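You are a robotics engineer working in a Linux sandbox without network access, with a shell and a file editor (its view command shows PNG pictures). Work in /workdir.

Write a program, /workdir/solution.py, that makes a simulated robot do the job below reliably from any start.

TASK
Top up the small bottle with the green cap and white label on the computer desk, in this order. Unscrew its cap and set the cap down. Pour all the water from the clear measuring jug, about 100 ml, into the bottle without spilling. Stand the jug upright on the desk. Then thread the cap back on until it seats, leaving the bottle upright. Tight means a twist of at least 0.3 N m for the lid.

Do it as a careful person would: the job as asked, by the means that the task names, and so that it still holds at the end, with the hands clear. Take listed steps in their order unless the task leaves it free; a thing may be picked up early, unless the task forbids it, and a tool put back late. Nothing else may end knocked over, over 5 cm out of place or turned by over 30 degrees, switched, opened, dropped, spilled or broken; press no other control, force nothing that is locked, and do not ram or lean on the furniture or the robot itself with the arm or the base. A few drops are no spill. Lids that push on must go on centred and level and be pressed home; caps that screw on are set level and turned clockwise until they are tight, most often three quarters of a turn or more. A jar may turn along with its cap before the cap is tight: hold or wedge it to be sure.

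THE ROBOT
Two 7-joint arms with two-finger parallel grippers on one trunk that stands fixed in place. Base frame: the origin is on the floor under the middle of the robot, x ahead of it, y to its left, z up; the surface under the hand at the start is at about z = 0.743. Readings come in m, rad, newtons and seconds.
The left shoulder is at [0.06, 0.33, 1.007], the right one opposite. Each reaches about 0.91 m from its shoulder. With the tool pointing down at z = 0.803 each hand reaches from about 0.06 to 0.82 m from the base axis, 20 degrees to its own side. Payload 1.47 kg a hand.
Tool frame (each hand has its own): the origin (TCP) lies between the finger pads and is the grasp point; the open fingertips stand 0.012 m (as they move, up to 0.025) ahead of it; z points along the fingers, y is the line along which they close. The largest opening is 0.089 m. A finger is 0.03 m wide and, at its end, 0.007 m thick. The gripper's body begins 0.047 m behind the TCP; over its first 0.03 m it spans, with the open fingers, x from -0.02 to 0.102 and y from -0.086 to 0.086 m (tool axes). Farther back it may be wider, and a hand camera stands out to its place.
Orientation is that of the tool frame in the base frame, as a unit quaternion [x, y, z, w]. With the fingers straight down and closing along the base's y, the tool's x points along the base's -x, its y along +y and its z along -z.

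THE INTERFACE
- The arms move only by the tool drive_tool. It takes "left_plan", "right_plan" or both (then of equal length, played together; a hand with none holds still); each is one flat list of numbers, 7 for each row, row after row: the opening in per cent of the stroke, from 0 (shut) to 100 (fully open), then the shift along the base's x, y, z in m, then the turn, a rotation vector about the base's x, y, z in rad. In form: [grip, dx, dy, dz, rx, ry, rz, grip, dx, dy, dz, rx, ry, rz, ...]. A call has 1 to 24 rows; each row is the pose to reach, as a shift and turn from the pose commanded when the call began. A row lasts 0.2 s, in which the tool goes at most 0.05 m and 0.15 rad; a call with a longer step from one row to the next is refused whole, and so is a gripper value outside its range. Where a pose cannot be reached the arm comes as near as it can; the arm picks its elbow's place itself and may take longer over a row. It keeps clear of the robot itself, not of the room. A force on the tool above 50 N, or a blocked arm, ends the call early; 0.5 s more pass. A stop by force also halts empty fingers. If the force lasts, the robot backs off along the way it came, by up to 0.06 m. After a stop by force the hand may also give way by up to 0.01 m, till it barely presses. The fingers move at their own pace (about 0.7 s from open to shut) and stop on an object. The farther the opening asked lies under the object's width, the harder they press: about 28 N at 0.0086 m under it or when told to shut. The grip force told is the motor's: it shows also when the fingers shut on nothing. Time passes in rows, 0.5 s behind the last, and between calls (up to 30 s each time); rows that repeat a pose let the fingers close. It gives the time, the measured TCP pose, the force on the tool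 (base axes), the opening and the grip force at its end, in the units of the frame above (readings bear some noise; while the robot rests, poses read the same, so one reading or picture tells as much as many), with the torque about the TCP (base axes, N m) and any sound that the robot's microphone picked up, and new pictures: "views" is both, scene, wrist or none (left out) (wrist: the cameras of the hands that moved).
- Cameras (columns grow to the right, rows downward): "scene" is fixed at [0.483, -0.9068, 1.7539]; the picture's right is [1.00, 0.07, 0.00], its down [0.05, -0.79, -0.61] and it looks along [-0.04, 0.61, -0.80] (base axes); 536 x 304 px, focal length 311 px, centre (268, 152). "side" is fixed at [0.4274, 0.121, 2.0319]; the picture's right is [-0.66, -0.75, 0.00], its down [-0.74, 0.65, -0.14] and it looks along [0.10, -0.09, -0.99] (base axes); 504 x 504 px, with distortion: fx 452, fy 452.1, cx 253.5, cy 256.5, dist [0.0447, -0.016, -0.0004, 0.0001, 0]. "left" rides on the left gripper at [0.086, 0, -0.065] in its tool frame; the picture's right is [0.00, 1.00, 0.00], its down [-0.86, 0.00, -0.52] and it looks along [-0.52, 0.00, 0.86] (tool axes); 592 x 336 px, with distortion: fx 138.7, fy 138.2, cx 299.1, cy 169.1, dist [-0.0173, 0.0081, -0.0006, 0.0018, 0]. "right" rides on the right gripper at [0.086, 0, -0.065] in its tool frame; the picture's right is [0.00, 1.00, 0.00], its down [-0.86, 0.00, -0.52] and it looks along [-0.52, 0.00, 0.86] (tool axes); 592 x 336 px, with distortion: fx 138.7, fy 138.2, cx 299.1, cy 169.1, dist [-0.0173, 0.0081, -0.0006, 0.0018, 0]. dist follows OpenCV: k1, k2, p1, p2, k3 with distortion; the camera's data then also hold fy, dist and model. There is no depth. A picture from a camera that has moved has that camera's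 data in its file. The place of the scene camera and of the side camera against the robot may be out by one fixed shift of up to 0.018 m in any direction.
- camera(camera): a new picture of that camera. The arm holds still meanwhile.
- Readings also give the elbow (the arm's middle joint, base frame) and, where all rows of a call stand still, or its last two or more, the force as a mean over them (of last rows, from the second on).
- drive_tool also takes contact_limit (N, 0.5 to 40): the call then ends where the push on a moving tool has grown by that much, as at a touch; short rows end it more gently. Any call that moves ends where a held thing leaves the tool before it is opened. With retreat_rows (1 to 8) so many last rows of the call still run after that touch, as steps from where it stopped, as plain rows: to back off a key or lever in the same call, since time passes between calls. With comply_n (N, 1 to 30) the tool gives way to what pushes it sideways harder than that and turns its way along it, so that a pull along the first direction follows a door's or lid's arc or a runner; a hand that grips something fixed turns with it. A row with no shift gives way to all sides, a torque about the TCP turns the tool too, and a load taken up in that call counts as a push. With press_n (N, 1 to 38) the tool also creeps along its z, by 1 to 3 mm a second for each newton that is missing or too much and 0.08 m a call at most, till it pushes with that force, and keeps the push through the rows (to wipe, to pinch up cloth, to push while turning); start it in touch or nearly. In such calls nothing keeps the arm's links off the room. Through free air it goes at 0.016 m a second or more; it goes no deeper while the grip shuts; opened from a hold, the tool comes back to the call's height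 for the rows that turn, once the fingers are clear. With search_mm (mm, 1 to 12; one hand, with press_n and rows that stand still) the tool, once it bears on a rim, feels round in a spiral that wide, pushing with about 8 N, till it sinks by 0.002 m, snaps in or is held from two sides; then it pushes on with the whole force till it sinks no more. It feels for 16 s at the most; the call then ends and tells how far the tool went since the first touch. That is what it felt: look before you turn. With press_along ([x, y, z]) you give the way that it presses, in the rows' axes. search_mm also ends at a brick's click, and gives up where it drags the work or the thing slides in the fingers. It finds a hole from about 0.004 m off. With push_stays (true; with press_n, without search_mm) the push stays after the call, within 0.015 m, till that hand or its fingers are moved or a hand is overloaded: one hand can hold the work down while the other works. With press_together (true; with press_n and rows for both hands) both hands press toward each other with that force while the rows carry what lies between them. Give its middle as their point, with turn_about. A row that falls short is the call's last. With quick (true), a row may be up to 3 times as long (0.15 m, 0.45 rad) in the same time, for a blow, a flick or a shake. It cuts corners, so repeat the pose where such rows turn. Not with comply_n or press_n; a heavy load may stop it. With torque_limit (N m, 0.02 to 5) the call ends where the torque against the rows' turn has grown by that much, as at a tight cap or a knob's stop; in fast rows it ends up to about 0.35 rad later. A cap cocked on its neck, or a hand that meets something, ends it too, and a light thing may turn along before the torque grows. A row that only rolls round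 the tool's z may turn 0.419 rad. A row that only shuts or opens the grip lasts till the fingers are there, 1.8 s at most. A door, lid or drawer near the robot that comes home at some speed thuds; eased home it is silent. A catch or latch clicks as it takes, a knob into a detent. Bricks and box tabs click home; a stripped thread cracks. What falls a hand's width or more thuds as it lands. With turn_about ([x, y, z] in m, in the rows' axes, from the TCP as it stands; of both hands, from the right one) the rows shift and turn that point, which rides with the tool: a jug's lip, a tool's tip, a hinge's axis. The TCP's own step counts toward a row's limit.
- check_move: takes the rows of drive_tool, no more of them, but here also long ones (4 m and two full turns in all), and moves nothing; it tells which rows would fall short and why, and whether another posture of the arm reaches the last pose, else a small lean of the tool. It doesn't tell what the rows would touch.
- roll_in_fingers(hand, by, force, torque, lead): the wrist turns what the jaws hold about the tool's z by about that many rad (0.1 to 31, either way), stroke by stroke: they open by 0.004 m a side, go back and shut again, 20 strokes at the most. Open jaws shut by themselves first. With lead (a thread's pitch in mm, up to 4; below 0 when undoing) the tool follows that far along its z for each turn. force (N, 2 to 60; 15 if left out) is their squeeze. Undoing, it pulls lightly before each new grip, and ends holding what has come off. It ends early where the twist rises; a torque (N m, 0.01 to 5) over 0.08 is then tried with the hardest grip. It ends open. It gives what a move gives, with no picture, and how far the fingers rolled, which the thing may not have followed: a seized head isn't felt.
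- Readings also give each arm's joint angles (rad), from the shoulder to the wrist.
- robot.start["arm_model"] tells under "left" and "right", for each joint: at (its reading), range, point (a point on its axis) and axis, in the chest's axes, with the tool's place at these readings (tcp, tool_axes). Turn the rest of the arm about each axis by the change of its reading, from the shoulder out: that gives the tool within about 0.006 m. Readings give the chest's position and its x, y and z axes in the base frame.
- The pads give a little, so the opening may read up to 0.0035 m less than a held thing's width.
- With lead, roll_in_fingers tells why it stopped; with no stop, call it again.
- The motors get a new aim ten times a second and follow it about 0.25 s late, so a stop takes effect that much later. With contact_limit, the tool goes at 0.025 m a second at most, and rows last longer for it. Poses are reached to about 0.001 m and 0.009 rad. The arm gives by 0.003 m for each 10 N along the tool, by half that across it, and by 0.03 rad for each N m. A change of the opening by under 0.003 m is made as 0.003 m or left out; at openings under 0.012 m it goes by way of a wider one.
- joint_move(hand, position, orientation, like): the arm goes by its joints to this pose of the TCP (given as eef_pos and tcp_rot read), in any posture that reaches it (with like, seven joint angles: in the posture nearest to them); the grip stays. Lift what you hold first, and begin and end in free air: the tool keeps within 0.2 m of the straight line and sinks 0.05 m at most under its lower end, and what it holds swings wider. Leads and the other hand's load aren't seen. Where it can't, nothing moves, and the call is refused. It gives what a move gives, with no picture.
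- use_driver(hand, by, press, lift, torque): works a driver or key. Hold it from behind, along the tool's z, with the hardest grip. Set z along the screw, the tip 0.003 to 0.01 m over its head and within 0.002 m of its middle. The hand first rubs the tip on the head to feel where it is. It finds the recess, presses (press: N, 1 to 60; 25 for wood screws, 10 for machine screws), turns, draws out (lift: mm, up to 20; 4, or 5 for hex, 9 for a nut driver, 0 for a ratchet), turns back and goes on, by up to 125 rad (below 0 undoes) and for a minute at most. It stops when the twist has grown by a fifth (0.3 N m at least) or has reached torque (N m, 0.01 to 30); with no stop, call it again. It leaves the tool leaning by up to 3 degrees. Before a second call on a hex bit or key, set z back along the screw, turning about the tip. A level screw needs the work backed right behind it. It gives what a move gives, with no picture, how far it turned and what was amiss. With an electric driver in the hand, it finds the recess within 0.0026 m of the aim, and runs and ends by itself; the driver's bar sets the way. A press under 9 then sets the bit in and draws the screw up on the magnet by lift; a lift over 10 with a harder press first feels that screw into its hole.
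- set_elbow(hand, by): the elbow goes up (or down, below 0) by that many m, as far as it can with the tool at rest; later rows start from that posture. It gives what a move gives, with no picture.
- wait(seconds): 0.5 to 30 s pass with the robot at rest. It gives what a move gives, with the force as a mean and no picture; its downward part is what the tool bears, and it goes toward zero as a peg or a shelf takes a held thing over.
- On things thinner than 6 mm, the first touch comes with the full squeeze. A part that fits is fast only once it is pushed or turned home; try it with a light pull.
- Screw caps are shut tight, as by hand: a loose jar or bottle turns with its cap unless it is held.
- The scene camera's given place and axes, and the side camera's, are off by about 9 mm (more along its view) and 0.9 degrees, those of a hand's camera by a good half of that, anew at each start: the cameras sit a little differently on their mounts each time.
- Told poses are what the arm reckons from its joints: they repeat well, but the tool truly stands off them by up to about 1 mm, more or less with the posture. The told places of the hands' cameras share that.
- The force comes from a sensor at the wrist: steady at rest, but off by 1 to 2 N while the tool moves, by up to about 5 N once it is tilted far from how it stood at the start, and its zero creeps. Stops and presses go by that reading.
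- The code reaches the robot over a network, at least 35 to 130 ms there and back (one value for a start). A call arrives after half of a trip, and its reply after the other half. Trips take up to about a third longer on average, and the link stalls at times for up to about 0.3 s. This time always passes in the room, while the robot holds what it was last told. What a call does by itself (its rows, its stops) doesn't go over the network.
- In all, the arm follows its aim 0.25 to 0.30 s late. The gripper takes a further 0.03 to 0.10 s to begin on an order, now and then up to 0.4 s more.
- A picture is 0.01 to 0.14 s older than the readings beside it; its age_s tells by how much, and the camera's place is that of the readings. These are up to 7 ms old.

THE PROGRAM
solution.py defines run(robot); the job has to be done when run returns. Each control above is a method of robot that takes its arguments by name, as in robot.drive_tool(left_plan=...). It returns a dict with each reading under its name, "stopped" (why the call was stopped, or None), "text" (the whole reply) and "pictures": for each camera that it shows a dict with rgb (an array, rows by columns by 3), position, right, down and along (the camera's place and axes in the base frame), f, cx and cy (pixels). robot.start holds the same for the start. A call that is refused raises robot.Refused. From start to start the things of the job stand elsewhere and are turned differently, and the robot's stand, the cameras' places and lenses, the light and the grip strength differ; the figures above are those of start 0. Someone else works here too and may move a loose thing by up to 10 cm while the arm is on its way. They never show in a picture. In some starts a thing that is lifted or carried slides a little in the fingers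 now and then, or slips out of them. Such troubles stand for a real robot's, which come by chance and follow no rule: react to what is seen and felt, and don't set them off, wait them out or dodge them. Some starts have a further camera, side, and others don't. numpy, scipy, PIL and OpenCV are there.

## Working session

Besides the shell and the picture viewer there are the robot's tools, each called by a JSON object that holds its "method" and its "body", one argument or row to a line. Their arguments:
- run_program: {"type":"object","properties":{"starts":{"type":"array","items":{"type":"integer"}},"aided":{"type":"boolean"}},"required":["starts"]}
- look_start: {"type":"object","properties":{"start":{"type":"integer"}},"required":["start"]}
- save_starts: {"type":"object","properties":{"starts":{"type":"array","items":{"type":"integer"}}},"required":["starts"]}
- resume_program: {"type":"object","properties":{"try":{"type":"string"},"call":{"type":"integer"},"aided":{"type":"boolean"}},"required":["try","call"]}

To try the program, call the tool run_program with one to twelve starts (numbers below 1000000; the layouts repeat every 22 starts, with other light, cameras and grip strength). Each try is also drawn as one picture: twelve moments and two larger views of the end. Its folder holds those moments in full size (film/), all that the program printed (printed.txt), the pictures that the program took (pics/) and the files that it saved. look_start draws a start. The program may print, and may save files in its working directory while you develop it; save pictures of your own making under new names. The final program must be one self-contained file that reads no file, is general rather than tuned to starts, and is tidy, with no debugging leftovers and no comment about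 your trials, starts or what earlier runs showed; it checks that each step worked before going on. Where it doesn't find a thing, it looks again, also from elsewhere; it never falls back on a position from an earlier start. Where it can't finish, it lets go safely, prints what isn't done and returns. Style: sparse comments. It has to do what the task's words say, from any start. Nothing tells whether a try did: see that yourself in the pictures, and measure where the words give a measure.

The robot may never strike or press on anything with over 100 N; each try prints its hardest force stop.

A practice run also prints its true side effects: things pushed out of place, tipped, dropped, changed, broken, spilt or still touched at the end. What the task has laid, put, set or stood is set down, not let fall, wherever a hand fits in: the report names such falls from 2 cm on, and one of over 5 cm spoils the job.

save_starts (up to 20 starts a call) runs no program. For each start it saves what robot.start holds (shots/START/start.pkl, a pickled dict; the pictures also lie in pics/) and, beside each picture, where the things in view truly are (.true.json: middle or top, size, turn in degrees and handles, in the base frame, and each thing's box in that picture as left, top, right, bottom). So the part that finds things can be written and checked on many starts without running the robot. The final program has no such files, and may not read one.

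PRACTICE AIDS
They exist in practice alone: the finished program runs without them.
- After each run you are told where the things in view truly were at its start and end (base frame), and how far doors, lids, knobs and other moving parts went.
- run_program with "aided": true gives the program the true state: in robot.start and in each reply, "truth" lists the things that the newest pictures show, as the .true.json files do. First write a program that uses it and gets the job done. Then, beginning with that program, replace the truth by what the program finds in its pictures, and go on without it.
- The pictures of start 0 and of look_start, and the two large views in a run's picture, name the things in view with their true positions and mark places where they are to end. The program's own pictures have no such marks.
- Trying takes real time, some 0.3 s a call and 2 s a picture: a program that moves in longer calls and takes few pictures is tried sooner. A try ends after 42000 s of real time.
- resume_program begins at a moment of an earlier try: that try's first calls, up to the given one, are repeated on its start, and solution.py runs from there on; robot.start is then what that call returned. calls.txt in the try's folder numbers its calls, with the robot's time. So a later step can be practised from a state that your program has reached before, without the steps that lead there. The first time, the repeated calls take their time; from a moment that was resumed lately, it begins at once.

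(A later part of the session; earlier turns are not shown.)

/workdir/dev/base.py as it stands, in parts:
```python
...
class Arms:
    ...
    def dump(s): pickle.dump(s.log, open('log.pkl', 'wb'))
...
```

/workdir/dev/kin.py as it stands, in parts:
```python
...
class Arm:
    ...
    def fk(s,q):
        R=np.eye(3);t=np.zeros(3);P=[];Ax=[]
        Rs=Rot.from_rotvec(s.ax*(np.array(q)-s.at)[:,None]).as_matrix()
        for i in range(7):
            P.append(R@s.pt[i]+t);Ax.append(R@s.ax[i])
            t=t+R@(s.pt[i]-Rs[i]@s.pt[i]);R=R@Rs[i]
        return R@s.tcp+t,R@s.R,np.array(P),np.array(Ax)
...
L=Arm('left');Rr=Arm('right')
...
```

```bash
cd /workdir
mkdir -p src && cat > src/p1_base.py <<'EOF'
"""Top up the green-capped bottle from the measuring jug.

The right hand holds the bottle from the side; the left hand works the cap and the jug.
"""
import cv2
import numpy as np
from scipy import ndimage
from scipy.optimize import least_squares
from scipy.spatial.transform import Rotation

DEG = np.pi / 180
X, Y, UP = np.eye(3)

DESK = 0.743
BOTTLE_R, NECK_R, NECK_TOP = 0.031, 0.0195, DESK + 0.123
CAP_R, CAP_H, CAP_TOP = 0.023, 0.020, DESK + 0.126


class GiveUp(Exception):
    pass


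def heading(angle):
    return np.array([np.cos(angle), np.sin(angle), 0.0])


def rot(vector):
    return Rotation.from_rotvec(vector).as_matrix()


def rotvec(matrix):
    return Rotation.from_matrix(matrix).as_rotvec()


def down(angle):
    """Tool pointing down, its camera on the side of that heading."""
    return np.column_stack([heading(angle), np.cross(-UP, heading(angle)), -UP])


def at_height(point, z):
    return np.array([point[0], point[1], z])


def apart(a, b):
    return float(np.hypot(a[0] - b[0], a[1] - b[1]))


def circle(count):
    return np.array([heading(a) for a in np.arange(count) * 2 * np.pi / count])


EOF
cat > src/p2_hand.py <<'EOF'
# ---------------------------------------------------------------- motion

class Hand:
    """One arm, driven by absolute poses."""

    def __init__(self, robot, name):
        self.robot, self.name, self.reply = robot, name, robot.start
        self.grip = 100.0
        self.mount = np.zeros(6)
        self.yaw = np.pi
        self.set_aim(*self.pose())

    def read(self, what):
        return np.array(self.reply[f"{self.name}_{what}"])

    def pose(self):
        return self.read("eef_pos"), Rotation.from_quat(self.read("tcp_rot")).as_matrix()

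    def set_aim(self, place, axes):
        self.place, self.axes = place, axes
        change = np.arctan2(axes[1, 0], axes[0, 0]) - self.yaw
        self.yaw += (change + np.pi) % (2 * np.pi) - np.pi

    def rows(self, poses):
        return [float(v) for place, axes in poses
                for v in (self.grip, *(place - self.place), *rotvec(axes @ self.axes.T))]

    def follow(self, poses, **options):
        """Drive through the poses; False if the arm was stopped or fell short."""
        while poses:
            count = 1
            while count < min(24, len(poses)) and np.linalg.norm(rotvec(poses[count][1] @ self.axes.T)) < 2.9:
                count += 1
            part, poses = poses[:count], poses[count:]
            self.reply = self.robot.drive_tool(**{f"{self.name}_plan": self.rows(part)}, **options)
            if self.reply["stopped"] or "out of reach" in self.reply["text"]:
                self.set_aim(*self.pose())
                return False
            self.set_aim(*(self.pose() if "press_n" in options else part[-1]))
        return True

    def line(self, place=None, yaw=None, axes=None, step=0.04, turn=0.14):
        """Poses from the present aim on; yaw counts full turns, as the wrist has to."""
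        shift = np.zeros(3) if place is None else place - self.place
        spin = 0.0 if yaw is None else yaw - self.yaw
        axes = down(yaw) if yaw is not None else self.axes if axes is None else axes
        lean = rotvec(rot(-spin * UP) @ axes @ self.axes.T)
        count = int(max(np.linalg.norm(shift) / step, (abs(spin) + np.linalg.norm(lean)) / turn)) + 1
        return [(self.place + shift * t, rot(spin * t * UP) @ rot(lean * t) @ self.axes)
                for t in np.arange(1, count + 1) / count]

    def move(self, place=None, yaw=None, axes=None, step=0.04, turn=0.14, **options):
        return self.follow(self.line(place, yaw, axes, step, turn), **options)

    def go(self, *args, **options):
        if not self.move(*args, **options):
            raise GiveUp(f"the {self.name} hand did not get where it was sent")

    def rest(self, rows=2, **options):
        return self.follow([(self.place, self.axes)] * rows, **options)

    def jaws(self, percent):
        self.grip = percent
        self.rest()
        return float(self.read("width"))

    def picture(self):
        self.rest(1)
        return self.robot.camera(camera=self.name)["pictures"][self.name]

    def look(self):
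        return View(self.picture(), self.mount)


EOF
cat > src/p3_cap.py <<'EOF'
# ---------------------------------------------------------------- seeing the cap

class View:
    """A picture with its camera; mount is the shift and turn by which the camera sits off."""

    def __init__(self, picture, mount=np.zeros(6)):
        told = np.column_stack([picture["right"], picture["down"], picture["along"]])
        self.rgb = picture["rgb"]
        self.origin = picture["position"] + told @ mount[:3]
        self.axes = told @ rot(mount[3:])
        self.focal = np.array([picture["f"], picture.get("fy", picture["f"])])
        self.centre = np.array([picture["cx"], picture["cy"]]) - 0.5
        self.dist = np.array(picture.get("dist", np.zeros(5)), float)

    def project(self, points):
        q = (points - self.origin) @ self.axes
        depth = np.maximum(q[..., 2], 0.3 * np.hypot(q[..., 0], q[..., 1]) + 1e-6)
        x, y = q[..., 0] / depth, q[..., 1] / depth
        k1, k2, p1, p2, k3 = self.dist
        r = x * x + y * y
        gain = 1 + r * (k1 + r * (k2 + r * k3))
        bent = [x * gain + 2 * p1 * x * y + p2 * (r + 2 * x * x), y * gain + p1 * (r + 2 * y * y) + 2 * p2 * x * y]
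        return np.stack(bent, -1) * self.focal + self.centre

    def on_plane(self, pixel, z):
        flat = cv2.undistortPoints(((pixel - self.centre) / self.focal).reshape(1, 1, 2), np.eye(3), self.dist)
        ray = self.axes @ np.append(flat, 1)
        return self.origin + ray * (z - self.origin[2]) / min(ray[2], -1e-3)


RING, WAYS = circle(96), circle(32)[:, :2]


def blur(image, sigma):
    return cv2.GaussianBlur(image.astype(np.float32), (0, 0), sigma)


def extent(pixels):
    """How far an outline reaches in each direction."""
    return (pixels @ WAYS.T).max(0)


def green_outlines(rgb):
    red, green, blue = blur(rgb, 0.7).transpose(2, 0, 1)
    excess = green - red
    labels, _ = ndimage.label((excess > 0.35 * green) & (excess > 14) & (blue < 0.9 * green) & (blue > 0.8 * red))
    outlines = []
    for number, box in enumerate(ndimage.find_objects(labels), 1):
        box = tuple(slice(max(s.start - 4, 0), s.stop + 4) for s in box)
        mask, local = labels[box] == number, excess[box]
        if mask.sum() < 12:
            continue
        inner = ndimage.binary_erosion(mask, iterations=2)
        inner = inner if inner.any() else mask
        outer = ~ndimage.binary_dilation(mask, iterations=2)
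        full = blur(local * inner, 2.5) / np.maximum(blur(inner, 2.5), 1e-6)
        none = blur(local * outer, 2.0) / np.maximum(blur(outer, 2.0), 1e-6)
        share = np.where(inner, 1, np.where(outer, 0, (local - none) / np.maximum(full - none, 10)))
        fine = cv2.resize(share.astype(np.float32), None, fx=6, fy=6) > 0.5
        contours = cv2.findContours(fine.astype(np.uint8), cv2.RETR_EXTERNAL, cv2.CHAIN_APPROX_NONE)[0]
        outlines.append((max(contours, key=len)[:, 0] + 0.5) / 6 - 0.5 + [box[1].start, box[0].start])
    return outlines


LOOSE_CAP = np.vstack([RING * (CAP_R - 0.001), RING * CAP_R - 0.001 * UP, RING * CAP_R - CAP_H * UP])
SEALED_CAP = np.vstack([LOOSE_CAP, RING * 0.0215 - 0.025 * UP])


def caps_in(view, z, shape):
    """Green things shaped like the cap with its top at height z, as (top, extent), best first."""
    found = []
    for outline in green_outlines(view.rgb):
        seen = extent(outline)
        guess = view.on_plane((outline.min(0) + outline.max(0)) / 2, z - CAP_H / 2)
        if not (0.2 < guess[0] < 0.9 and abs(guess[1]) < 0.6):
            continue
        fit = least_squares(lambda xy: extent(view.project(at_height(xy, z) + shape)) - seen, guess[:2],
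                            x_scale=0.001, loss="soft_l1", f_scale=0.5)
        misfit = np.abs(fit.fun).mean() / (0.8 + 0.03 * np.ptp(outline, axis=0).mean())
        if misfit < 1:
            found.append((misfit, at_height(fit.x, z), seen))
    return [item[1:] for item in sorted(found, key=lambda item: item[0])]


def fit_mount(pictures, extents, top):
    """Mount of a hand camera and place of the cap from several pictures, with the misfit in pixels."""
    def errors(x):
        shape = at_height(x[6:8], CAP_TOP) + SEALED_CAP
        misses = [(extent(View(p, x[:6]).project(shape)) + x[8] - e) / 0.5 for p, e in zip(pictures, extents)]
        return np.concatenate(misses + [x[:3] / 0.006, x[3:6] / 0.008, x[8:] / 0.3])

    fit = least_squares(errors, np.r_[np.zeros(6), top[:2], 0], x_scale=[0.001] * 8 + [0.1], loss="soft_l1")
    worst = np.abs(fit.fun[:-7]).reshape(len(pictures), -1).mean(1).max() * 0.5
    return fit.x[:6], at_height(fit.x[6:8], CAP_TOP), worst


EOF
cat > mk.sh <<'EOF'
cd /workdir; cat src/p*.py > dev/main.py; if [ -n "$1" ]; then cat dev/main.py "$@" > solution.py; else cp dev/main.py solution.py; fi; python3 -c "import ast;ast.parse(open('solution.py').read())"
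EOF
cat src/p*.py > dev/main.py; cat > dev/t1.py <<'EOF'
from main import *
import pickle, json
np.set_printoptions(precision=1, suppress=True, linewidth=200)
for s in range(40):
    S=pickle.load(open(f'../shots/{s}/start.pkl','rb'))
    b=[t for t in json.load(open(f'../shots/{s}/pics/000_left.true.json'))['things'] if t['name']=='lid'][0]['centre']
    print(s,*[(c,[((t[:2]-b[:2])*1000).round().astype(int).tolist() for t,_ in caps_in(View(p),CAP_TOP,SEALED_CAP)]) for c,p in S['pictures'].items()])
EOF
cd dev && time python3 t1.py
```

```text
0 ('scene', [[6, -7]]) ('right', [[-9, -9]]) ('left', [[-9, -4]]) ('side', [[-11, 25]])
1 ('scene', [[12, 7]]) ('right', [[2, -1]]) ('left', [[1, -4]]) ('side', [[3, -3]])
2 ('scene', [[-2, 27]]) ('right', [[-9, 3]]) ('left', [[-4, 4]]) ('side', [[-21, -2]])
3 ('scene', [[21, 19]]) ('right', [[-8, -8]]) ('left', [[2, 10]]) ('side', [[6, 19]])
4 ('scene', [[-17, 1]]) ('right', [[-8, -7]]) ('left', [[-1, 5]]) ('side', [[30, 10]])
5 ('scene', [[10, -22]]) ('right', [[-2, 7]]) ('left', [[4, -7]]) ('side', [[-22, -5]])
6 ('scene', [[19, -16]]) ('right', [[-2, -5]]) ('left', [[8, -3]]) ('side', [[9, -18]])
7 ('scene', [[14, 26]]) ('right', [[0, 0]]) ('left', [[-2, 2]]) ('side', [[-3, -1]])
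8 ('scene', [[-20, -19]]) ('right', [[-1, 3]]) ('left', [[-5, -3]]) ('side', [[-15, -3]])
9 ('scene', [[-17, -39]]) ('right', [[-9, -9]]) ('left', [[4, 10]]) ('side', [[4, -17]])
10 ('scene', [[29, -1]]) ('right', [[5, 2]]) ('left', [[4, 3]]) ('side', [[0, 17]])
11 ('scene', [[20, 21]]) ('right', [[-3, 3]]) ('left', [[2, 1]]) ('side', [[21, 18]])
12 ('scene', [[26, 14]]) ('right', [[-3, 0]]) ('left', [[-1, -6]]) ('side', [[22, 3]])
13 ('scene', [[16, 37]]) ('right', [[-5, 1]]) ('left', [[-5, -1]]) ('side', [[6, 13]])
14 ('scene', [[-13, -7]]) ('right', [[-3, 1]]) ('left', [[-3, 5]]) ('side', [[-15, -1]])
15 ('scene', [[14, 8]]) ('right', [[0, 3]]) ('left', [[-2, 1]]) ('side', [[-6, -1]])
16 ('scene', [[2, -5]]) ('right', [[-7, -2]]) ('left', [[4, 3]]) ('side', [[-13, -10]])
17 ('scene', [[-6, 9]]) ('right', [[-3, -4]]) ('left', [[0, 9]]) ('side', [[1, 3]])
18 ('scene', [[2, -9]]) ('right', [[-2, 1]]) ('left', [[11, -1]]) ('side', [[-3, -9]])
19 ('scene', [[-23, 41]]) ('right', [[6, -6]]) ('left', []) ('side', [[-1, 15]])
20 ('scene', [[-16, -3]]) ('right', [[-4, 3]]) ('left', [[-1, -8]]) ('side', [[-9, -7]])
21 ('scene', [[7, -2]]) ('right', [[2, 2]]) ('left', [[3, -2]]) ('side', [[-13, 15]])
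22 ('scene', [[4, -55]]) ('right', [[4, 3]]) ('left', [[-2, 0]]) ('side', [[2, -27]])
23 ('scene', [[-10, 17]]) ('right', [[2, -2]]) ('left', [[-8, 6]]) ('side', [[-12, -4]])
24 ('scene', [[-22, -7]]) ('right', [[2, -1]]) ('left', [[-2, -2]]) ('side', [[-10, 6]])
25 ('scene', [[-31, -5]]) ('right', [[-5, 6]]) ('left', [[-2, 5]]) ('side', [[-6, 4]])
26 ('scene', [[-5, 10]]) ('right', [[-10, -3]]) ('left', [[3, -3]]) ('side', [[-7, 9]])
27 ('scene', [[5, -17]]) ('right', [[3, -1]]) ('left', [[1, 10]]) ('side', [[-11, -16]])
28 ('scene', [[-12, -26]]) ('right', [[-7, -3]]) ('left', [[-13, 2]]) ('side', [[2, 10]])
29 ('scene', [[-3, 35]]) ('right', [[-6, -1]]) ('left', [[-6, 4]]) ('side', [[-21, -1]])
30 ('scene', [[-5, 1]]) ('right', [[-5, 0]]) ('left', [[2, -1]]) ('side', [[16, 0]])
31 ('scene', [[9, -10]]) ('right', [[-4, -7]]) ('left', [[-3, -4]]) ('side', [[5, -12]])
32 ('scene', [[-5, 41]]) ('right', [[-12, -1]]) ('left', [[3, 6]]) ('side', [[7, 1]])
33 ('scene', [[7, -25]]) ('right', [[-1, 4]]) ('left', [[4, 5]]) ('side', [[8, -1]])
34 ('scene', [[3, -15]]) ('right', [[2, 0]]) ('left', [[-1, 8]]) ('side', [[-1, -21]])
35 ('scene', [[-7, -16]]) ('right', [[-2, -2]]) ('left', [[-8, -6]]) ('side', [[-6, -7]])
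36 ('scene', [[-22, -5]]) ('right', [[4, 5]]) ('left', [[5, 0]]) ('side', [[-21, 13]])
37 ('scene', [[-24, 34]]) ('right', [[3, -1]]) ('left', [[-4, 0]]) ('side', [[-6, 20]])
38 ('scene', [[-24, 5]]) ('right', [[5, 3]]) ('left', [[-4, -9]]) ('side', [[-12, 4]])
39 ('scene', [[10, -27]]) ('right', [[-11, 2]]) ('left', [[-6, 3]]) ('side', [[12, -9]])
real	0m1.190s
user	0m1.095s
sys	0m0.193s
```

```bash
cd /workdir && cat > src/p6_job.py <<'EOF'
# ---------------------------------------------------------------- the job

HOLD_Z = DESK + 0.073
HOLD_AXES = rot(-0.1 * X) @ np.column_stack([UP, X, Y])
HOLD_POSTURE = [0.3, 0.3, -0.2, 2.3, 1.6, 1.7, -2.6]


class Job:
    def __init__(self, robot):
        self.robot = robot
        self.left, self.right = Hand(robot, "left"), Hand(robot, "right")
        self.bottle = self.jug = self.cap = None
        self.survey = []

    def spot_bottle(self, pictures):
        for name in ("left", "right", "side", "scene"):
            if name in pictures:
                for top, _ in caps_in(View(pictures[name]), CAP_TOP, SEALED_CAP):
                    return top
        for x, y in ((0.4, 0.05), (0.5, -0.1), (0.5, 0.15)):
            self.left.go(np.array([x, y, DESK + 0.33]), 190 * DEG)
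            for top, _ in caps_in(self.left.look(), CAP_TOP, SEALED_CAP):
                return top
        raise GiveUp("the bottle was not found")

    def find_bottle(self):
        """Circle the cap, which also tells how the left camera sits on its mount."""
        known = self.robot.start["pictures"]
        for _ in range(4):
            top, pictures, extents = self.spot_bottle(known), [], []
            known = {}
            for yaw, height in ((180, 0.16), (270, 0.07), (360, 0.09), (450, 0.07)):
                self.left.go(top - 0.03 * heading(yaw * DEG) + height * UP, yaw * DEG)
                picture = self.left.picture()
                for top, seen in caps_in(View(picture), CAP_TOP, SEALED_CAP)[:1]:
                    pictures.append(picture)
                    extents.append(seen)
            if len(pictures) >= 3:
                mount, top, misfit = fit_mount(pictures, extents, top)
                note("mount", mount * 1000, top, misfit, len(pictures))
                if misfit < 0.8:
                    self.left.mount, self.bottle = mount, top
                    self.survey = [View(picture, mount) for picture in pictures]
                    return
        raise GiveUp("the bottle's place could not be measured")

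    def recheck_bottle(self):
        """Look at the closed bottle again; how far it is from where it was."""
        before = self.bottle
        found = caps_in(self.left.look(), CAP_TOP, SEALED_CAP)
        if not found:
            self.left.go(self.bottle + 0.2 * UP, 450 * DEG)
            found = caps_in(self.left.look(), CAP_TOP, SEALED_CAP)
        self.bottle = found[0][0] if found else self.spot_bottle({})
        return apart(before, self.bottle)

    def hold_bottle(self):
        left, right = self.left, self.right
        ready = at_height(self.bottle, HOLD_Z + 0.18) - 0.17 * Y
        right.reply = self.robot.joint_move(hand="right", position=ready.tolist(), like=HOLD_POSTURE,
                                            orientation=Rotation.from_matrix(HOLD_AXES).as_quat().tolist())
        right.set_aim(*right.pose())
        for _ in range(5):
            hold = at_height(self.bottle, HOLD_Z)
            right.go(hold - 0.11 * Y + 0.02 * UP, axes=HOLD_AXES)
            left.go(self.bottle - 0.03 * Y + 0.08 * UP, 450 * DEG)
            right.go(hold - 0.06 * Y + 0.004 * UP, step=0.02)
            if self.recheck_bottle() < 0.004:
                hold = at_height(self.bottle, HOLD_Z)
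                if right.move(hold, contact_limit=5) and self.recheck_bottle() < 0.004:
                    right.jaws(74)
                    if abs(right.jaws(0) - 2 * BOTTLE_R) < 0.005:
                        self.recheck_bottle()
                        return
                    right.jaws(100)
            right.go(at_height(hold - 0.11 * Y, HOLD_Z + 0.02))
            right.go(right.place + min(0, self.bottle[1] - hold[1]) * Y)
        raise GiveUp("the bottle could not be held")


EOF
cat > dev/w_log.py <<'EOF'

import pickle, traceback
np.set_printoptions(precision=4, suppress=True, linewidth=220)
LOG = []; STATE = {}
def note(*a):
    print('[%s %s]' % (STATE.get('n'), STATE.get('t')), *[round(v, 4) if isinstance(v, float) else v for v in a]); LOG.append(dict(note=a, n=STATE.get('n')))
class Spy:
    def __init__(s, robot):
        s._r = robot; s.start = robot.start; s.Refused = robot.Refused; STATE['n'] = 0; STATE['truth'] = {t['name']: t for t in robot.start.get('truth', [])}
        LOG.append(dict(call='start', n=0, reply=robot.start, args={}))
    def __getattr__(s, name):
        f = getattr(s._r, name)
        def call(**kw):
            r = f(**kw); STATE['n'] += 1; STATE['t'] = r.get('time_s', STATE.get('t'))
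            STATE['truth'].update({t['name']: t for t in r.get('truth') or []})
            LOG.append(dict(call=name, n=STATE['n'], args=kw, reply=r, tag=STATE.get('tag')))
            odd = [l for l in r['text'].split('\n') if l and not l.startswith(('left_', 'right_', 'chest', 'time', 'left joints allow', 'right joints allow', 'truth', 'Picture', 'picture'))]
            if odd and name != 'camera': note('   !!', name, [l[:170] for l in odd])
            return r
        return call
def spied(body):
    def run(robot):
        try: body(Spy(robot))
        except Exception: traceback.print_exc(file=__import__('sys').stdout); raise
        finally:
            pickle.dump(LOG, open('log.pkl', 'wb')); print(' ' * 3000)
    return run
def true_jug():
    t = STATE['truth']['measuring jug']; y = t['yaw'] * DEG
    return at_height(np.array(t['centre']) - heading(y) * .014, DESK), y
EOF
cat > dev/w_data.py <<'EOF'
@spied
def run(robot):
    J = Job(robot); L = J.left; rng = np.random.default_rng(int(robot.start['left_eef_pos'][0] * 1e4))
    STATE['tag'] = 'cal'; J.find_bottle(); STATE['tag'] = 'hold'; J.hold_bottle()
    note('held', J.bottle, STATE['truth']['lid']['centre'], J.right.read('joint angles'), J.right.read('contact_force'), J.right.read('width'))
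    STATE['tag'] = 'back'; J.right.picture()
    j, y = true_jug(); n = np.r_[rng.normal(0, .005, 2), 0]
    STATE['tag'] = 'top'; L.go(j + n - .03 * Y + .24 * UP, 450 * DEG); L.picture()
    j, y = true_jug(); yaw = (y - 90 * DEG - 165 * DEG) % (2 * np.pi) + 165 * DEG
    p = j - .03 * heading(yaw) + .22 * UP
    r = robot.check_move(left_plan=L.rows(L.line(p, (yaw + L.yaw) / 2, step=1, turn=9)))
    L.go(p, yaw); L.picture()
    j, y = true_jug(); g = j + heading(y) * .076 + UP * .126
    STATE['tag'] = 'pre'; L.grip = 75; L.go(g + UP * .06); L.picture()
    note('pre', yaw / DEG, L.read('joint angles'), L.read('elbow'), L.reply["left joints allow a turn about the tool's z of"])
    j2, y2 = true_jug()
    if apart(j, j2) > .003: note('MOVED', j, j2, y, y2); return
    STATE['tag'] = 'around'; L.move(g, contact_limit=4); L.picture()
    j2, y2 = true_jug()
    if apart(j, j2) > .003: note('MOVED late', j, j2, y, y2); return
EOF
sh mk.sh dev/w_log.py dev/w_data.py
```

```text
(no output)
```

{"method": "run_program", "body": {
  "starts": [15,1,19,21],
  "aided": true
}}

```text
start 15: the program ran to its end; ended at 52 s after 41 calls; force stops 0; side effects: vitamins is still touched; picture: runs/016_start15/film.png
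truly, at the start (base frame, m): vitamin bottle middle [0.506, 0.027, 0.804], turned -56.0 degrees; measuring jug middle [0.37, 0.052, 0.815], turned -93.0 degrees; desk top top [0.62, -0.09, 0.743], turned 0.0 degrees; lid middle [0.506, 0.027, 0.859], turned -56.0 degrees; power bank middle [0.47, 0.33, 0.75], turned 70.0 degrees
truly, at the end (base frame, m): vitamin bottle middle [0.506, 0.027, 0.805], turned -56.0 degrees; measuring jug middle [0.37, 0.052, 0.815], turned -93.0 degrees; desk top top [0.62, -0.09, 0.743], turned 0.0 degrees; lid middle [0.506, 0.027, 0.859], turned -56.0 degrees; computer space key middle [0.585, 0.024, 0.76], slid to -0.0 (shut 0.0, open 0.003); computer v key middle [0.608, 0.037, 0.76], slid to -0.0 (shut 0.0, open 0.003); computer b key middle [0.609, 0.017, 0.76], slid to -0.0 (shut 0.0, open 0.003); computer c key middle [0.608, 0.057, 0.76], slid to -0.0 (shut 0.0, open 0.003); computer n key middle [0.609, -0.003, 0.76], slid to -0.0 (shut 0.0, open 0.003); computer x key middle [0.608, 0.077, 0.76], slid to -0.0 (shut 0.0, open 0.003); computer m key middle [0.61, -0.023, 0.76], slid to -0.0 (shut 0.0, open 0.003); computer g key middle [0.63, 0.023, 0.76], slid to -0.0 (shut 0.0, open 0.003); computer z key middle [0.607, 0.097, 0.76], slid to -0.0 (shut 0.0, open 0.003); computer f key middle [0.629, 0.043, 0.76], slid to -0.0 (shut 0.0, open 0.003); computer h key middle [0.63, 0.003, 0.76], slid to -0.0 (shut 0.0, open 0.003); computer d key middle [0.629, 0.063, 0.76], slid to -0.0 (shut 0.0, open 0.003)
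truly, parts that move: computer space key slides from 0 (shut) to 3 (open) mm: -0 at the start, -0 to -0 on the way, -0 at the end; computer v key slides from 0 (shut) to 3 (open) mm: -0 at the start, -0 to -0 on the way, -0 at the end; computer b key slides from 0 (shut) to 3 (open) mm: -0 at the start, -0 to -0 on the way, -0 at the end; computer c key slides from 0 (shut) to 3 (open) mm: -0 at the start, -0 to -0 on the way, -0 at the end; computer n key slides from 0 (shut) to 3 (open) mm: -0 at the start, -0 to -0 on the way, -0 at the end; computer x key slides from 0 (shut) to 3 (open) mm: -0 at the start, -0 to -0 on the way, -0 at the end; computer m key slides from 0 (shut) to 3 (open) mm: -0 at the start, -0 to -0 on the way, -0 at the end; computer g key slides from 0 (shut) to 3 (open) mm: -0 at the start, -0 to -0 on the way, -0 at the end

start 1: the program crashed; ended at 2 s after 1 calls; force stops 0; side effects: none; picture: runs/016_start1/film.png
truly, at the start (base frame, m): vitamin bottle middle [0.569, -0.161, 0.804], turned -40.0 degrees; measuring jug middle [0.479, 0.047, 0.815], turned 98.0 degrees; desk top top [0.72, -0.19, 0.743], turned 0.0 degrees; lid middle [0.569, -0.161, 0.859], turned -40.0 degrees; laptop lid middle [0.535, -0.395, 0.761], turned to -0.0 degrees (shut 0.0, open 112.0); laptop middle [0.538, -0.395, 0.749], turned -91.0 degrees; power bank middle [0.57, 0.23, 0.75], turned 70.0 degrees
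truly, at the end (base frame, m): vitamin bottle middle [0.569, -0.161, 0.804], turned -40.0 degrees; measuring jug middle [0.479, 0.047, 0.815], turned 98.0 degrees; desk top top [0.72, -0.19, 0.743], turned 0.0 degrees; lid middle [0.569, -0.161, 0.859], turned -40.0 degrees; computer space key middle [0.685, -0.076, 0.76], slid to -0.0 (shut 0.0, open 0.003); computer n key middle [0.709, -0.103, 0.76], slid to -0.0 (shut 0.0, open 0.003); computer m key middle [0.71, -0.123, 0.76], slid to -0.0 (shut 0.0, open 0.003); computer b key middle [0.709, -0.083, 0.76], slid to -0.0 (shut 0.0, open 0.003); computer v key middle [0.708, -0.063, 0.76], slid to -0.0 (shut 0.0, open 0.003); computer c key middle [0.708, -0.043, 0.76], slid to -0.0 (shut 0.0, open 0.003); computer x key middle [0.708, -0.023, 0.76], slid to -0.0 (shut 0.0, open 0.003); computer h key middle [0.73, -0.097, 0.76], slid to -0.0 (shut 0.0, open 0.003); computer j key middle [0.73, -0.117, 0.76], slid to -0.0 (shut 0.0, open 0.003); computer g key middle [0.73, -0.077, 0.76], slid to -0.0 (shut 0.0, open 0.003); computer k key middle [0.731, -0.137, 0.76], slid to -0.0 (shut 0.0, open 0.003); computer f key middle [0.729, -0.057, 0.76], slid to -0.0 (shut 0.0, open 0.003)
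truly, parts that move: laptop lid turns from 0 (shut) to 112 (open) degrees: -0 at the start, -0 to -0 on the way, -0 at the end; computer space key slides from 0 (shut) to 3 (open) mm: -0 at the start, -0 to -0 on the way, -0 at the end; computer n key slides from 0 (shut) to 3 (open) mm: -0 at the start, -0 to -0 on the way, -0 at the end; computer m key slides from 0 (shut) to 3 (open) mm: -0 at the start, -0 to -0 on the way, -0 at the end; computer b key slides from 0 (shut) to 3 (open) mm: -0 at the start, -0 to -0 on the way, -0 at the end; computer v key slides from 0 (shut) to 3 (open) mm: -0 at the start, -0 to -0 on the way, -0 at the end; computer c key slides from 0 (shut) to 3 (open) mm: -0 at the start, -0 to -0 on the way, -0 at the end; computer x key slides from 0 (shut) to 3 (open) mm: -0 at the start, -0 to -0 on the way, -0 at the end
                                                                                                                                                                                                                                                                                                                                                                                                                                                                                                                                                                                                                                                                                                                                                                                                                                                                                                                                                                                                                                                                                                                                                                                                                                                                                                                                                                                                                                                                                                                                                                                           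                                                                                            
Traceback (most recent call last):
  File "solution.py", line 324, in run
    try: body(Spy(robot))
         ~~~~^^^^^^^^^^^^
  File "solution.py", line 335, in run
    STATE['tag'] = 'cal'; J.find_bottle(); STATE['tag'] = 'hold'; J.hold_bottle()
                          ~~~~~~~~~~~~~^^
  File "solution.py", line 254, in find_bottle
    self.left.go(top - 0.03 * heading(yaw * DEG) + height * UP, yaw * DEG)
    ~~~~~~~~~~~~^^^^^^^^^^^^^^^^^^^^^^^^^^^^^^^^^^^^^^^^^^^^^^^^^^^^^^^^^^
  File "solution.py", line 108, in go
    raise GiveUp(f"the {self.name} hand did not get where it was sent")
<run_path>.GiveUp: the left hand did not get where it was sent

start 19: the program crashed; ended at 4 s after 1 calls; force stops 0; side effects: none; picture: runs/016_start19/film.png
truly, at the start (base frame, m): vitamin bottle middle [0.641, -0.02, 0.804], turned 18.0 degrees; measuring jug middle [0.585, 0.129, 0.815], turned 93.0 degrees; desk top top [0.82, -0.09, 0.743], turned 0.0 degrees; lid middle [0.641, -0.02, 0.859], turned 18.0 degrees
truly, at the end (base frame, m): vitamin bottle middle [0.641, -0.02, 0.804], turned 18.0 degrees; measuring jug middle [0.585, 0.129, 0.815], turned 93.0 degrees; desk top top [0.82, -0.09, 0.743], turned 0.0 degrees; lid middle [0.641, -0.02, 0.859], turned 18.0 degrees; computer space key middle [0.785, 0.024, 0.76], slid to -0.0 (shut 0.0, open 0.003); computer n key middle [0.809, -0.003, 0.76], slid to -0.0 (shut 0.0, open 0.003); computer b key middle [0.809, 0.017, 0.76], slid to -0.0 (shut 0.0, open 0.003); computer m key middle [0.81, -0.023, 0.76], slid to -0.0 (shut 0.0, open 0.003); computer v key middle [0.808, 0.037,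 0.76], slid to -0.0 (shut 0.0, open 0.003); computer c key middle [0.808, 0.057, 0.76], slid to -0.0 (shut 0.0, open 0.003); computer x key middle [0.808, 0.077, 0.76], slid to -0.0 (shut 0.0, open 0.003); computer h key middle [0.83, 0.003, 0.76], slid to -0.0 (shut 0.0, open 0.003); computer g key middle [0.83, 0.023, 0.76], slid to -0.0 (shut 0.0, open 0.003); computer j key middle [0.83, -0.017, 0.76], slid to -0.0 (shut 0.0, open 0.003); computer z key middle [0.807, 0.097, 0.76], slid to -0.0 (shut 0.0, open 0.003); computer f key middle [0.829, 0.043, 0.76], slid to -0.0 (shut 0.0, open 0.003)
truly, parts that move: computer space key slides from 0 (shut) to 3 (open) mm: -0 at the start, -0 to -0 on the way, -0 at the end; computer n key slides from 0 (shut) to 3 (open) mm: -0 at the start, -0 to -0 on the way, -0 at the end; computer b key slides from 0 (shut) to 3 (open) mm: -0 at the start, -0 to -0 on the way, -0 at the end; computer m key slides from 0 (shut) to 3 (open) mm: -0 at the start, -0 to -0 on the way, -0 at the end; computer v key slides from 0 (shut) to 3 (open) mm: -0 at the start, -0 to -0 on the way, -0 at the end; computer c key slides from 0 (shut) to 3 (open) mm: -0 at the start, -0 to -0 on the way, -0 at the end; computer x key slides from 0 (shut) to 3 (open) mm: -0 at the start, -0 to -0 on the way, -0 at the end; computer h key slides from 0 (shut) to 3 (open) mm: -0 at the start, -0 to -0 on the way, -0 at the end
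                                                                                                                                                                                                                                                                                                                                                                                                                                                                                                                                                                                                                                                                                                                                                                                                                                                                                                                                                                                                                                                                                                                                                                                                                                                                                                                                                                                                                                                                                                                                                                                                                                                                                       
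Traceback (most recent call last):
  File "solution.py", line 324, in run
    try: body(Spy(robot))
         ~~~~^^^^^^^^^^^^
  File "solution.py", line 335, in run
    STATE['tag'] = 'cal'; J.find_bottle(); STATE['tag'] = 'hold'; J.hold_bottle()
                          ~~~~~~~~~~~~~^^
  File "solution.py", line 254, in find_bottle
    self.left.go(top - 0.03 * heading(yaw * DEG) + height * UP, yaw * DEG)
    ~~~~~~~~~~~~^^^^^^^^^^^^^^^^^^^^^^^^^^^^^^^^^^^^^^^^^^^^^^^^^^^^^^^^^^
  File "solution.py", line 108, in go
    raise GiveUp(f"the {self.name} hand did not get where it was sent")
<run_path>.GiveUp: the left hand did not get where it was sent

start 21: the program ran to its end; ended at 46 s after 41 calls; force stops 0; side effects: vitamins is still touched; picture: runs/016_start21/film.png
truly, at the start (base frame, m): vitamin bottle middle [0.353, -0.03, 0.804], turned 103.0 degrees; measuring jug middle [0.424, 0.172, 0.815], turned -2.0 degrees; desk top top [0.62, -0.09, 0.743], turned 0.0 degrees; lid middle [0.353, -0.03, 0.859], turned 103.0 degrees
truly, at the end (base frame, m): vitamin bottle middle [0.353, -0.03, 0.805], turned 104.0 degrees; measuring jug middle [0.424, 0.172, 0.815], turned -2.0 degrees; desk top top [0.62, -0.09, 0.743], turned 0.0 degrees; lid middle [0.353, -0.03, 0.86], turned 104.0 degrees; computer z key middle [0.607, 0.097, 0.76], slid to -0.0 (shut 0.0, open 0.003); computer x key middle [0.608, 0.077, 0.76], slid to -0.0 (shut 0.0, open 0.003); computer a key middle [0.628, 0.103, 0.76], slid to -0.0 (shut 0.0, open 0.003); charging cable middle [0.603, 0.269, 0.747]; computer c key middle [0.608, 0.057, 0.76], slid to -0.0 (shut 0.0, open 0.003); power bank middle [0.47, 0.33, 0.75], turned 70.0 degrees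; computer s key middle [0.629, 0.083, 0.76], slid to -0.0 (shut 0.0, open 0.003); computer q key middle [0.649, 0.109, 0.76], slid to -0.0 (shut 0.0, open 0.003); computer space key middle [0.585, 0.024, 0.76], slid to -0.0 (shut 0.0, open 0.003); computer d key middle [0.629, 0.063, 0.76], slid to -0.0 (shut 0.0, open 0.003); computer v key middle [0.608, 0.037, 0.76], slid to -0.0 (shut 0.0, open 0.003); computer w key middle [0.65, 0.089, 0.76], slid to -0.0 (shut 0.0, open 0.003)
truly, parts that move: computer space key slides from 0 (shut) to 3 (open) mm: -0 at the start, -0 to -0 on the way, -0 at the end; computer m key slides from 0 (shut) to 3 (open) mm: -0 at the start, -0 to -0 on the way, -0 at the end; computer n key slides from 0 (shut) to 3 (open) mm: -0 at the start, -0 to -0 on the way, -0 at the end; computer b key slides from 0 (shut) to 3 (open) mm: -0 at the start, -0 to -0 on the way, -0 at the end; computer v key slides from 0 (shut) to 3 (open) mm: -0 at the start, -0 to -0 on the way, -0 at the end; computer c key slides from 0 (shut) to 3 (open) mm: -0 at the start, -0 to -0 on the way, -0 at the end; computer k key slides from 0 (shut) to 3 (open) mm: -0 at the start, -0 to -0 on the way, -0 at the end; computer j key slides from 0 (shut) to 3 (open) mm: -0 at the start, -0 to -0 on the way, -0 at the end
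```

```bash
cd /workdir; cat > dev/p.sh <<'EOF'
for d in $(ls -d /workdir/runs/* | tail -${1:-1}); do echo == $(basename $d); sed 's/  */ /g' $d/printed.txt | cut -c1-${2:-330} | grep -v '^ *$' | grep -v -E "${3:-^XXX}"; done
EOF
sh dev/p.sh 4; ls -l --time-style=full-iso runs/*/printed.txt | tail -4
```

```text
== 016_start1
[1 2.4] !! drive_tool ['left hand out of reach, approached as far as the arm can: row 7 (row 7: the arm is stretched; short by 0.003 m and 0.0 rad)']
Traceback (most recent call last):
 File "solution.py", line 324, in run
 try: body(Spy(robot))
 ~~~~^^^^^^^^^^^^
 File "solution.py", line 335, in run
 STATE['tag'] = 'cal'; J.find_bottle(); STATE['tag'] = 'hold'; J.hold_bottle()
 ~~~~~~~~~~~~~^^
 File "solution.py", line 254, in find_bottle
 self.left.go(top - 0.03 * heading(yaw * DEG) + height * UP, yaw * DEG)
 ~~~~~~~~~~~~^^^^^^^^^^^^^^^^^^^^^^^^^^^^^^^^^^^^^^^^^^^^^^^^^^^^^^^^^^
 File "solution.py", line 108, in go
 raise GiveUp(f"the {self.name} hand did not get where it was sent")
<run_path>.GiveUp: the left hand did not get where it was sent
Traceback (most recent call last):
 File "solution.py", line 324, in run
 try: body(Spy(robot))
 ~~~~^^^^^^^^^^^^
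 File "solution.py", line 335, in run
 STATE['tag'] = 'cal'; J.find_bottle(); STATE['tag'] = 'hold'; J.hold_bottle()
 ~~~~~~~~~~~~~^^
 File "solution.py", line 254, in find_bottle
 self.left.go(top - 0.03 * heading(yaw * DEG) + height * UP, yaw * DEG)
 ~~~~~~~~~~~~^^^^^^^^^^^^^^^^^^^^^^^^^^^^^^^^^^^^^^^^^^^^^^^^^^^^^^^^^^
 File "solution.py", line 108, in go
 raise GiveUp(f"the {self.name} hand did not get where it was sent")
<run_path>.GiveUp: the left hand did not get where it was sent
== 016_start15
[12 16.3] mount [-0.0523 3.3534 0.1009 1.7962 -2.0437 -0.7621] [0.5062 0.0269 0.869 ] 0.3522 4
[25 33.0] held [0.5063 0.027 0.869 ] [0.506, 0.027, 0.859] [ 0.337 0.703 -0.07 2.046 1.813 1.41 -2.745] [-0.1 -0.1 -0.1] 0.0612
[31 36.3] !! check_move ['every row is in reach']
[38 47.8] pre 177.0 [ 2.599 -0.023 -1.756 2.149 -0.028 0.99 -2.339] [0.0999 0.2939 1.3001] [1.396, -6.109]
== 016_start19
[1 3.5] !! drive_tool ['left hand out of reach, approached as far as the arm can: row 9 (row 9: the arm is stretched; short by 0.013 m and 0.0 rad)']
Traceback (most recent call last):
 File "solution.py", line 324, in run
 try: body(Spy(robot))
 ~~~~^^^^^^^^^^^^
 File "solution.py", line 335, in run
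 STATE['tag'] = 'cal'; J.find_bottle(); STATE['tag'] = 'hold'; J.hold_bottle()
 ~~~~~~~~~~~~~^^
 File "solution.py", line 254, in find_bottle
 self.left.go(top - 0.03 * heading(yaw * DEG) + height * UP, yaw * DEG)
 ~~~~~~~~~~~~^^^^^^^^^^^^^^^^^^^^^^^^^^^^^^^^^^^^^^^^^^^^^^^^^^^^^^^^^^
 File "solution.py", line 108, in go
 raise GiveUp(f"the {self.name} hand did not get where it was sent")
<run_path>.GiveUp: the left hand did not get where it was sent
Traceback (most recent call last):
 File "solution.py", line 324, in run
 try: body(Spy(robot))
 ~~~~^^^^^^^^^^^^
 File "solution.py", line 335, in run
 STATE['tag'] = 'cal'; J.find_bottle(); STATE['tag'] = 'hold'; J.hold_bottle()
 ~~~~~~~~~~~~~^^
 File "solution.py", line 254, in find_bottle
 self.left.go(top - 0.03 * heading(yaw * DEG) + height * UP, yaw * DEG)
 ~~~~~~~~~~~~^^^^^^^^^^^^^^^^^^^^^^^^^^^^^^^^^^^^^^^^^^^^^^^^^^^^^^^^^^
 File "solution.py", line 108, in go
 raise GiveUp(f"the {self.name} hand did not get where it was sent")
<run_path>.GiveUp: the left hand did not get where it was sent
== 016_start21
[12 14.6] mount [-3.2439 -2.7814 3.2294 -0.6766 0.4075 0.4407] [ 0.3531 -0.0308 0.869 ] 0.4072 4
[25 28.8] held [ 0.3531 -0.0305 0.869 ] [0.353, -0.03, 0.86] [ 0.131 0.45 0.079 2.576 1.756 1.41 -3.033] [ 0.3 -0.6 -1.2] 0.0595
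[31 32.6] !! check_move ['every row is in reach']
[38 41.7] pre 268.0 [ 1.335 -0.014 -0.97 2.164 -0.016 0.983 -1.236] [0.1081 0.315 1.3002] [1.745, -4.189]
-rw-r--r-- 1 agent agent 4689 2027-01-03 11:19:43.127930936 +0000 runs/016_start1/printed.txt
-rw-r--r-- 1 agent agent 3397 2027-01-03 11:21:33.488172106 +0000 runs/016_start15/printed.txt
-rw-r--r-- 1 agent agent 4689 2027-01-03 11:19:46.631095688 +0000 runs/016_start19/printed.txt
-rw-r--r-- 1 agent agent 3402 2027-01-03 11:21:20.504171632 +0000 runs/016_start21/printed.txt
```

```bash
cd /workdir; for r in 010 012 013; do sed 's/  */ /g' runs/${r}_start5/printed.txt | grep -E '^[0-9]' | cut -c1-110 | tail -12; done; ls runs/013_start5/film runs/013_start5/pics | tail -22
```

```text
80 [-1.43, 0.55, -3.03] [-0.05, -0.16, -0.11] [-1.59, -0.75, -1.38] [1.634, 0.178, -0.759, 2.161, -1.85, 0.869
82 [-1.44, 0.48, -2.86] [-0.03, -0.17, -0.11] [-1.58, -0.75, -1.43] [1.644, 0.175, -0.752, 2.176, -1.874, 0.91
84 [-1.51, 0.4, -2.8] [-0.03, -0.15, -0.09] [-1.61, -0.73, -1.42] [1.658, 0.171, -0.744, 2.196, -1.894, 0.956,
86 [-1.6, 0.43, -2.77] [-0.03, -0.17, -0.09] [-1.62, -0.75, -1.45] [1.67, 0.173, -0.737, 2.215, -1.918, 1.004,
88 [-1.78, 0.5, -2.73] [-0.03, -0.18, -0.11] [-1.66, -0.74, -1.48] [1.682, 0.178, -0.728, 2.232, -1.936, 1.051
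90 [-1.81, 0.48, -2.64] [-0.03, -0.17, -0.1] [-1.66, -0.72, -1.51] [1.693, 0.182, -0.721, 2.248, -1.951, 1.096
92 [-1.98, 0.57, -2.65] [-0.03, -0.15, -0.12] [-1.67, -0.71, -1.55] [1.703, 0.194, -0.71, 2.262, -1.963, 1.147
94 [-1.97, 0.61, -2.69] [-0.02, -0.14, -0.13] [-1.68, -0.71, -1.54] [1.714, 0.202, -0.702, 2.276, -1.974, 1.18
96 [-1.93, 0.7, -2.66] [-0.01, -0.12, -0.15] [-1.7, -0.68, -1.54] [1.723, 0.215, -0.695, 2.288, -1.979, 1.23, 
98 [-2.18, 0.58, -2.76] [-0.01, -0.11, -0.13] [-1.68, -0.62, -1.5] [1.733, 0.225, -0.688, 2.302, -1.986, 1.274
100 [-2.28, 0.6, -2.72] [-0.01, -0.12, -0.13] [-1.67, -0.64, -1.49] [1.789, 0.257, -0.73, 2.309, -1.981, 1.306
102 [-2.3, 0.49, -2.63] [-0.01, -0.06, -0.11] [-1.72, -0.69, -1.47] [1.798, 0.271, -0.723, 2.321, -1.984, 1.34
80.0 143.9 [-1.4, 0.3, -2.7] [-0.05, -0.09, -0.1] None
104.0 148.7 [-2.6, 0.5, -2.8] [-0.01, -0.07, -0.12] None
92.0 143.8 [-1.8, 0.4, -2.7] [-0.03, -0.15, -0.11] None
118.0 146.5 [-2.7, 0.3, -2.9] [0.01, 0.02, -0.1] None
00_134s.png
01_134s.png
02_134s.png
03_144s.png
04_144s.png
05_144s.png
06_144s.png
07_144s.png
08_144s.png
09_147s.png
10_147s.png
11_147s.png

runs/013_start5/pics:
103_right.json
103_right.png
106_right.json
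106_right.png
108_right.json
108_right.png
109_left.json
109_left.png
```

View /workdir/runs/013_start5/film.png

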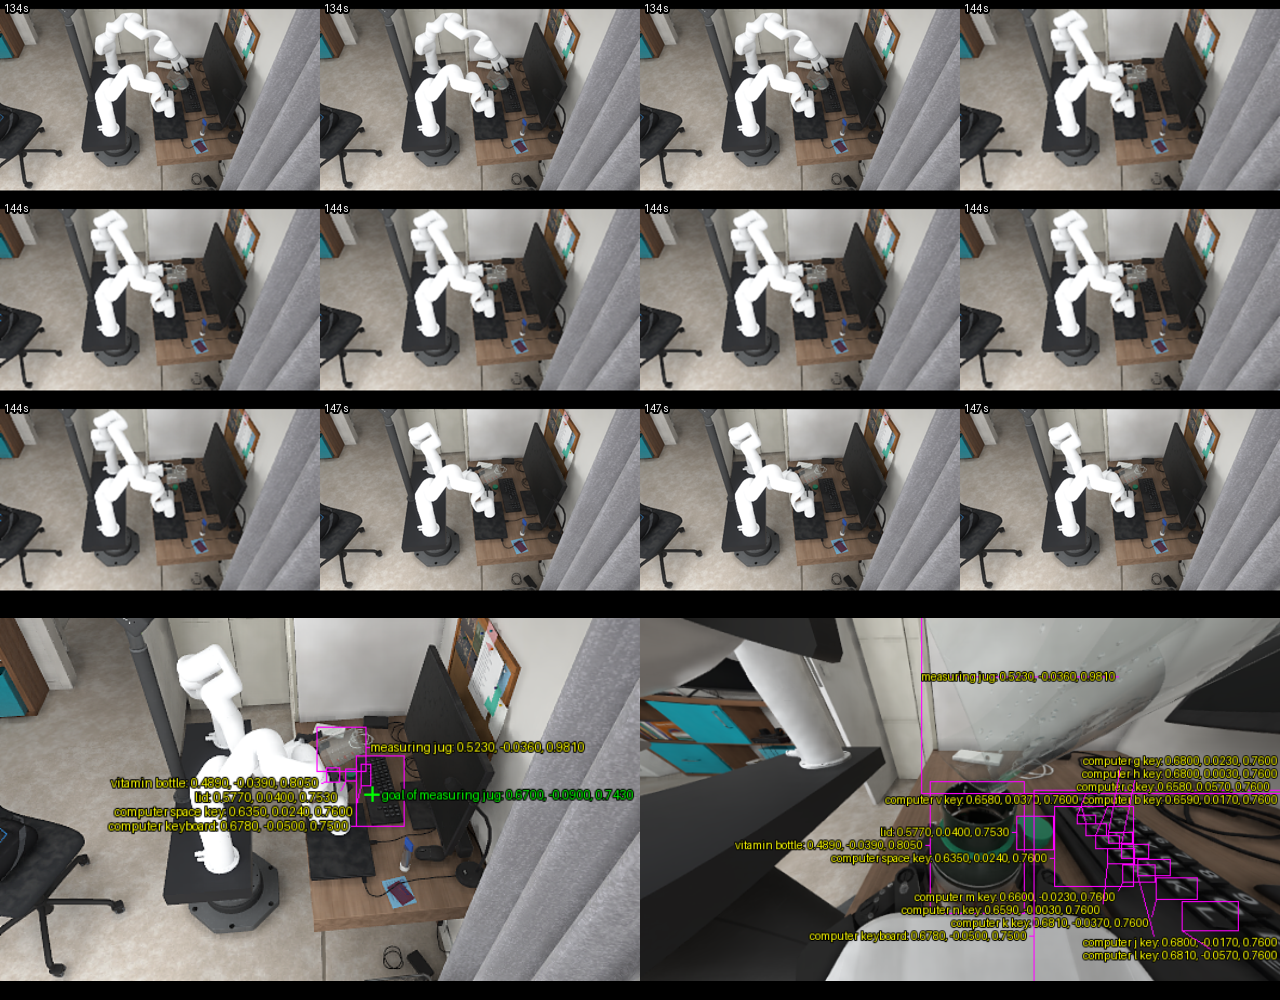

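```bash
cd /workdir/dev && cat > t2.py <<'EOF'
from kin import *
p,R,P,Ax=L.fk(L.at)
print(P.round(4),Ax.round(2),p)
for q in ([1.712, 1.0, -1.513, 1.635, 1.007, 1.484, 2.473],[1.634, 0.178, -0.759, 2.161, -1.85, 0.869,1]):
    p,R,P,Ax=L.fk(q); print(((P[5]-p)@R).round(3),np.linalg.norm(P[5]-P[1]))
for q4 in (0,.2,.4,.6,.8,1.):
    p,R,P,Ax=L.fk([1,1,-1,q4,0,1,0]);print(q4,np.linalg.norm(P[5]-P[1]))
import pickle
for s in (1,19):
    r=[l for l in pickle.load(open(f'../runs/016_start{s}/log.pkl','rb')) if 'call' in l][-1]['reply'];print(r['left_eef_pos'],r['left_joint angles'])
    p,R,P,Ax=L.fk(r['left_joint angles']);print(np.linalg.norm(P[5]-P[1]),P[5])
EOF
python3 t2.py
```

```text
[[ 0.0601  0.3299  1.0068]
 [ 0.0601  0.3299  1.0068]
 [-0.0059  0.4575  1.2622]
 [ 0.0323  0.4302  1.2857]
 [ 0.2993  0.213   1.3552]
 [ 0.2993  0.213   1.3552]
 [ 0.3561  0.1624  1.2583]] [[ 0.    0.   -1.  ]
 [ 0.89  0.46  0.  ]
 [ 0.23 -0.44 -0.87]
 [ 0.65  0.73 -0.2 ]
 [-0.75  0.67  0.02]
 [ 0.67  0.75  0.  ]
 [-0.    0.    1.  ]] [0.3562 0.1624 1.1085]
[ 0.06  -0.047 -0.247] 0.5298352000207973
[-0.041 -0.064 -0.247] 0.4151311309990286
0 0.6359914501534791
0.2 0.645607054919148
0.4 0.6488167405840598
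0.6 0.6455877714545003
0.8 0.6359530799372993
1.0 0.6200110131898967
[0.5502, -0.1076, 1.048] [0.749, 0.937, -0.089, 0.394, 0.075, 1.813, -2.429]
0.6488225274041337 [ 0.4926 -0.0585  1.295 ]
[0.633, -0.0004, 1.0391] [0.63, 0.981, -0.541, 0.38, 0.459, 1.826, -2.71]
0.6487892863387535 [0.5638 0.0312 1.286 ]
```

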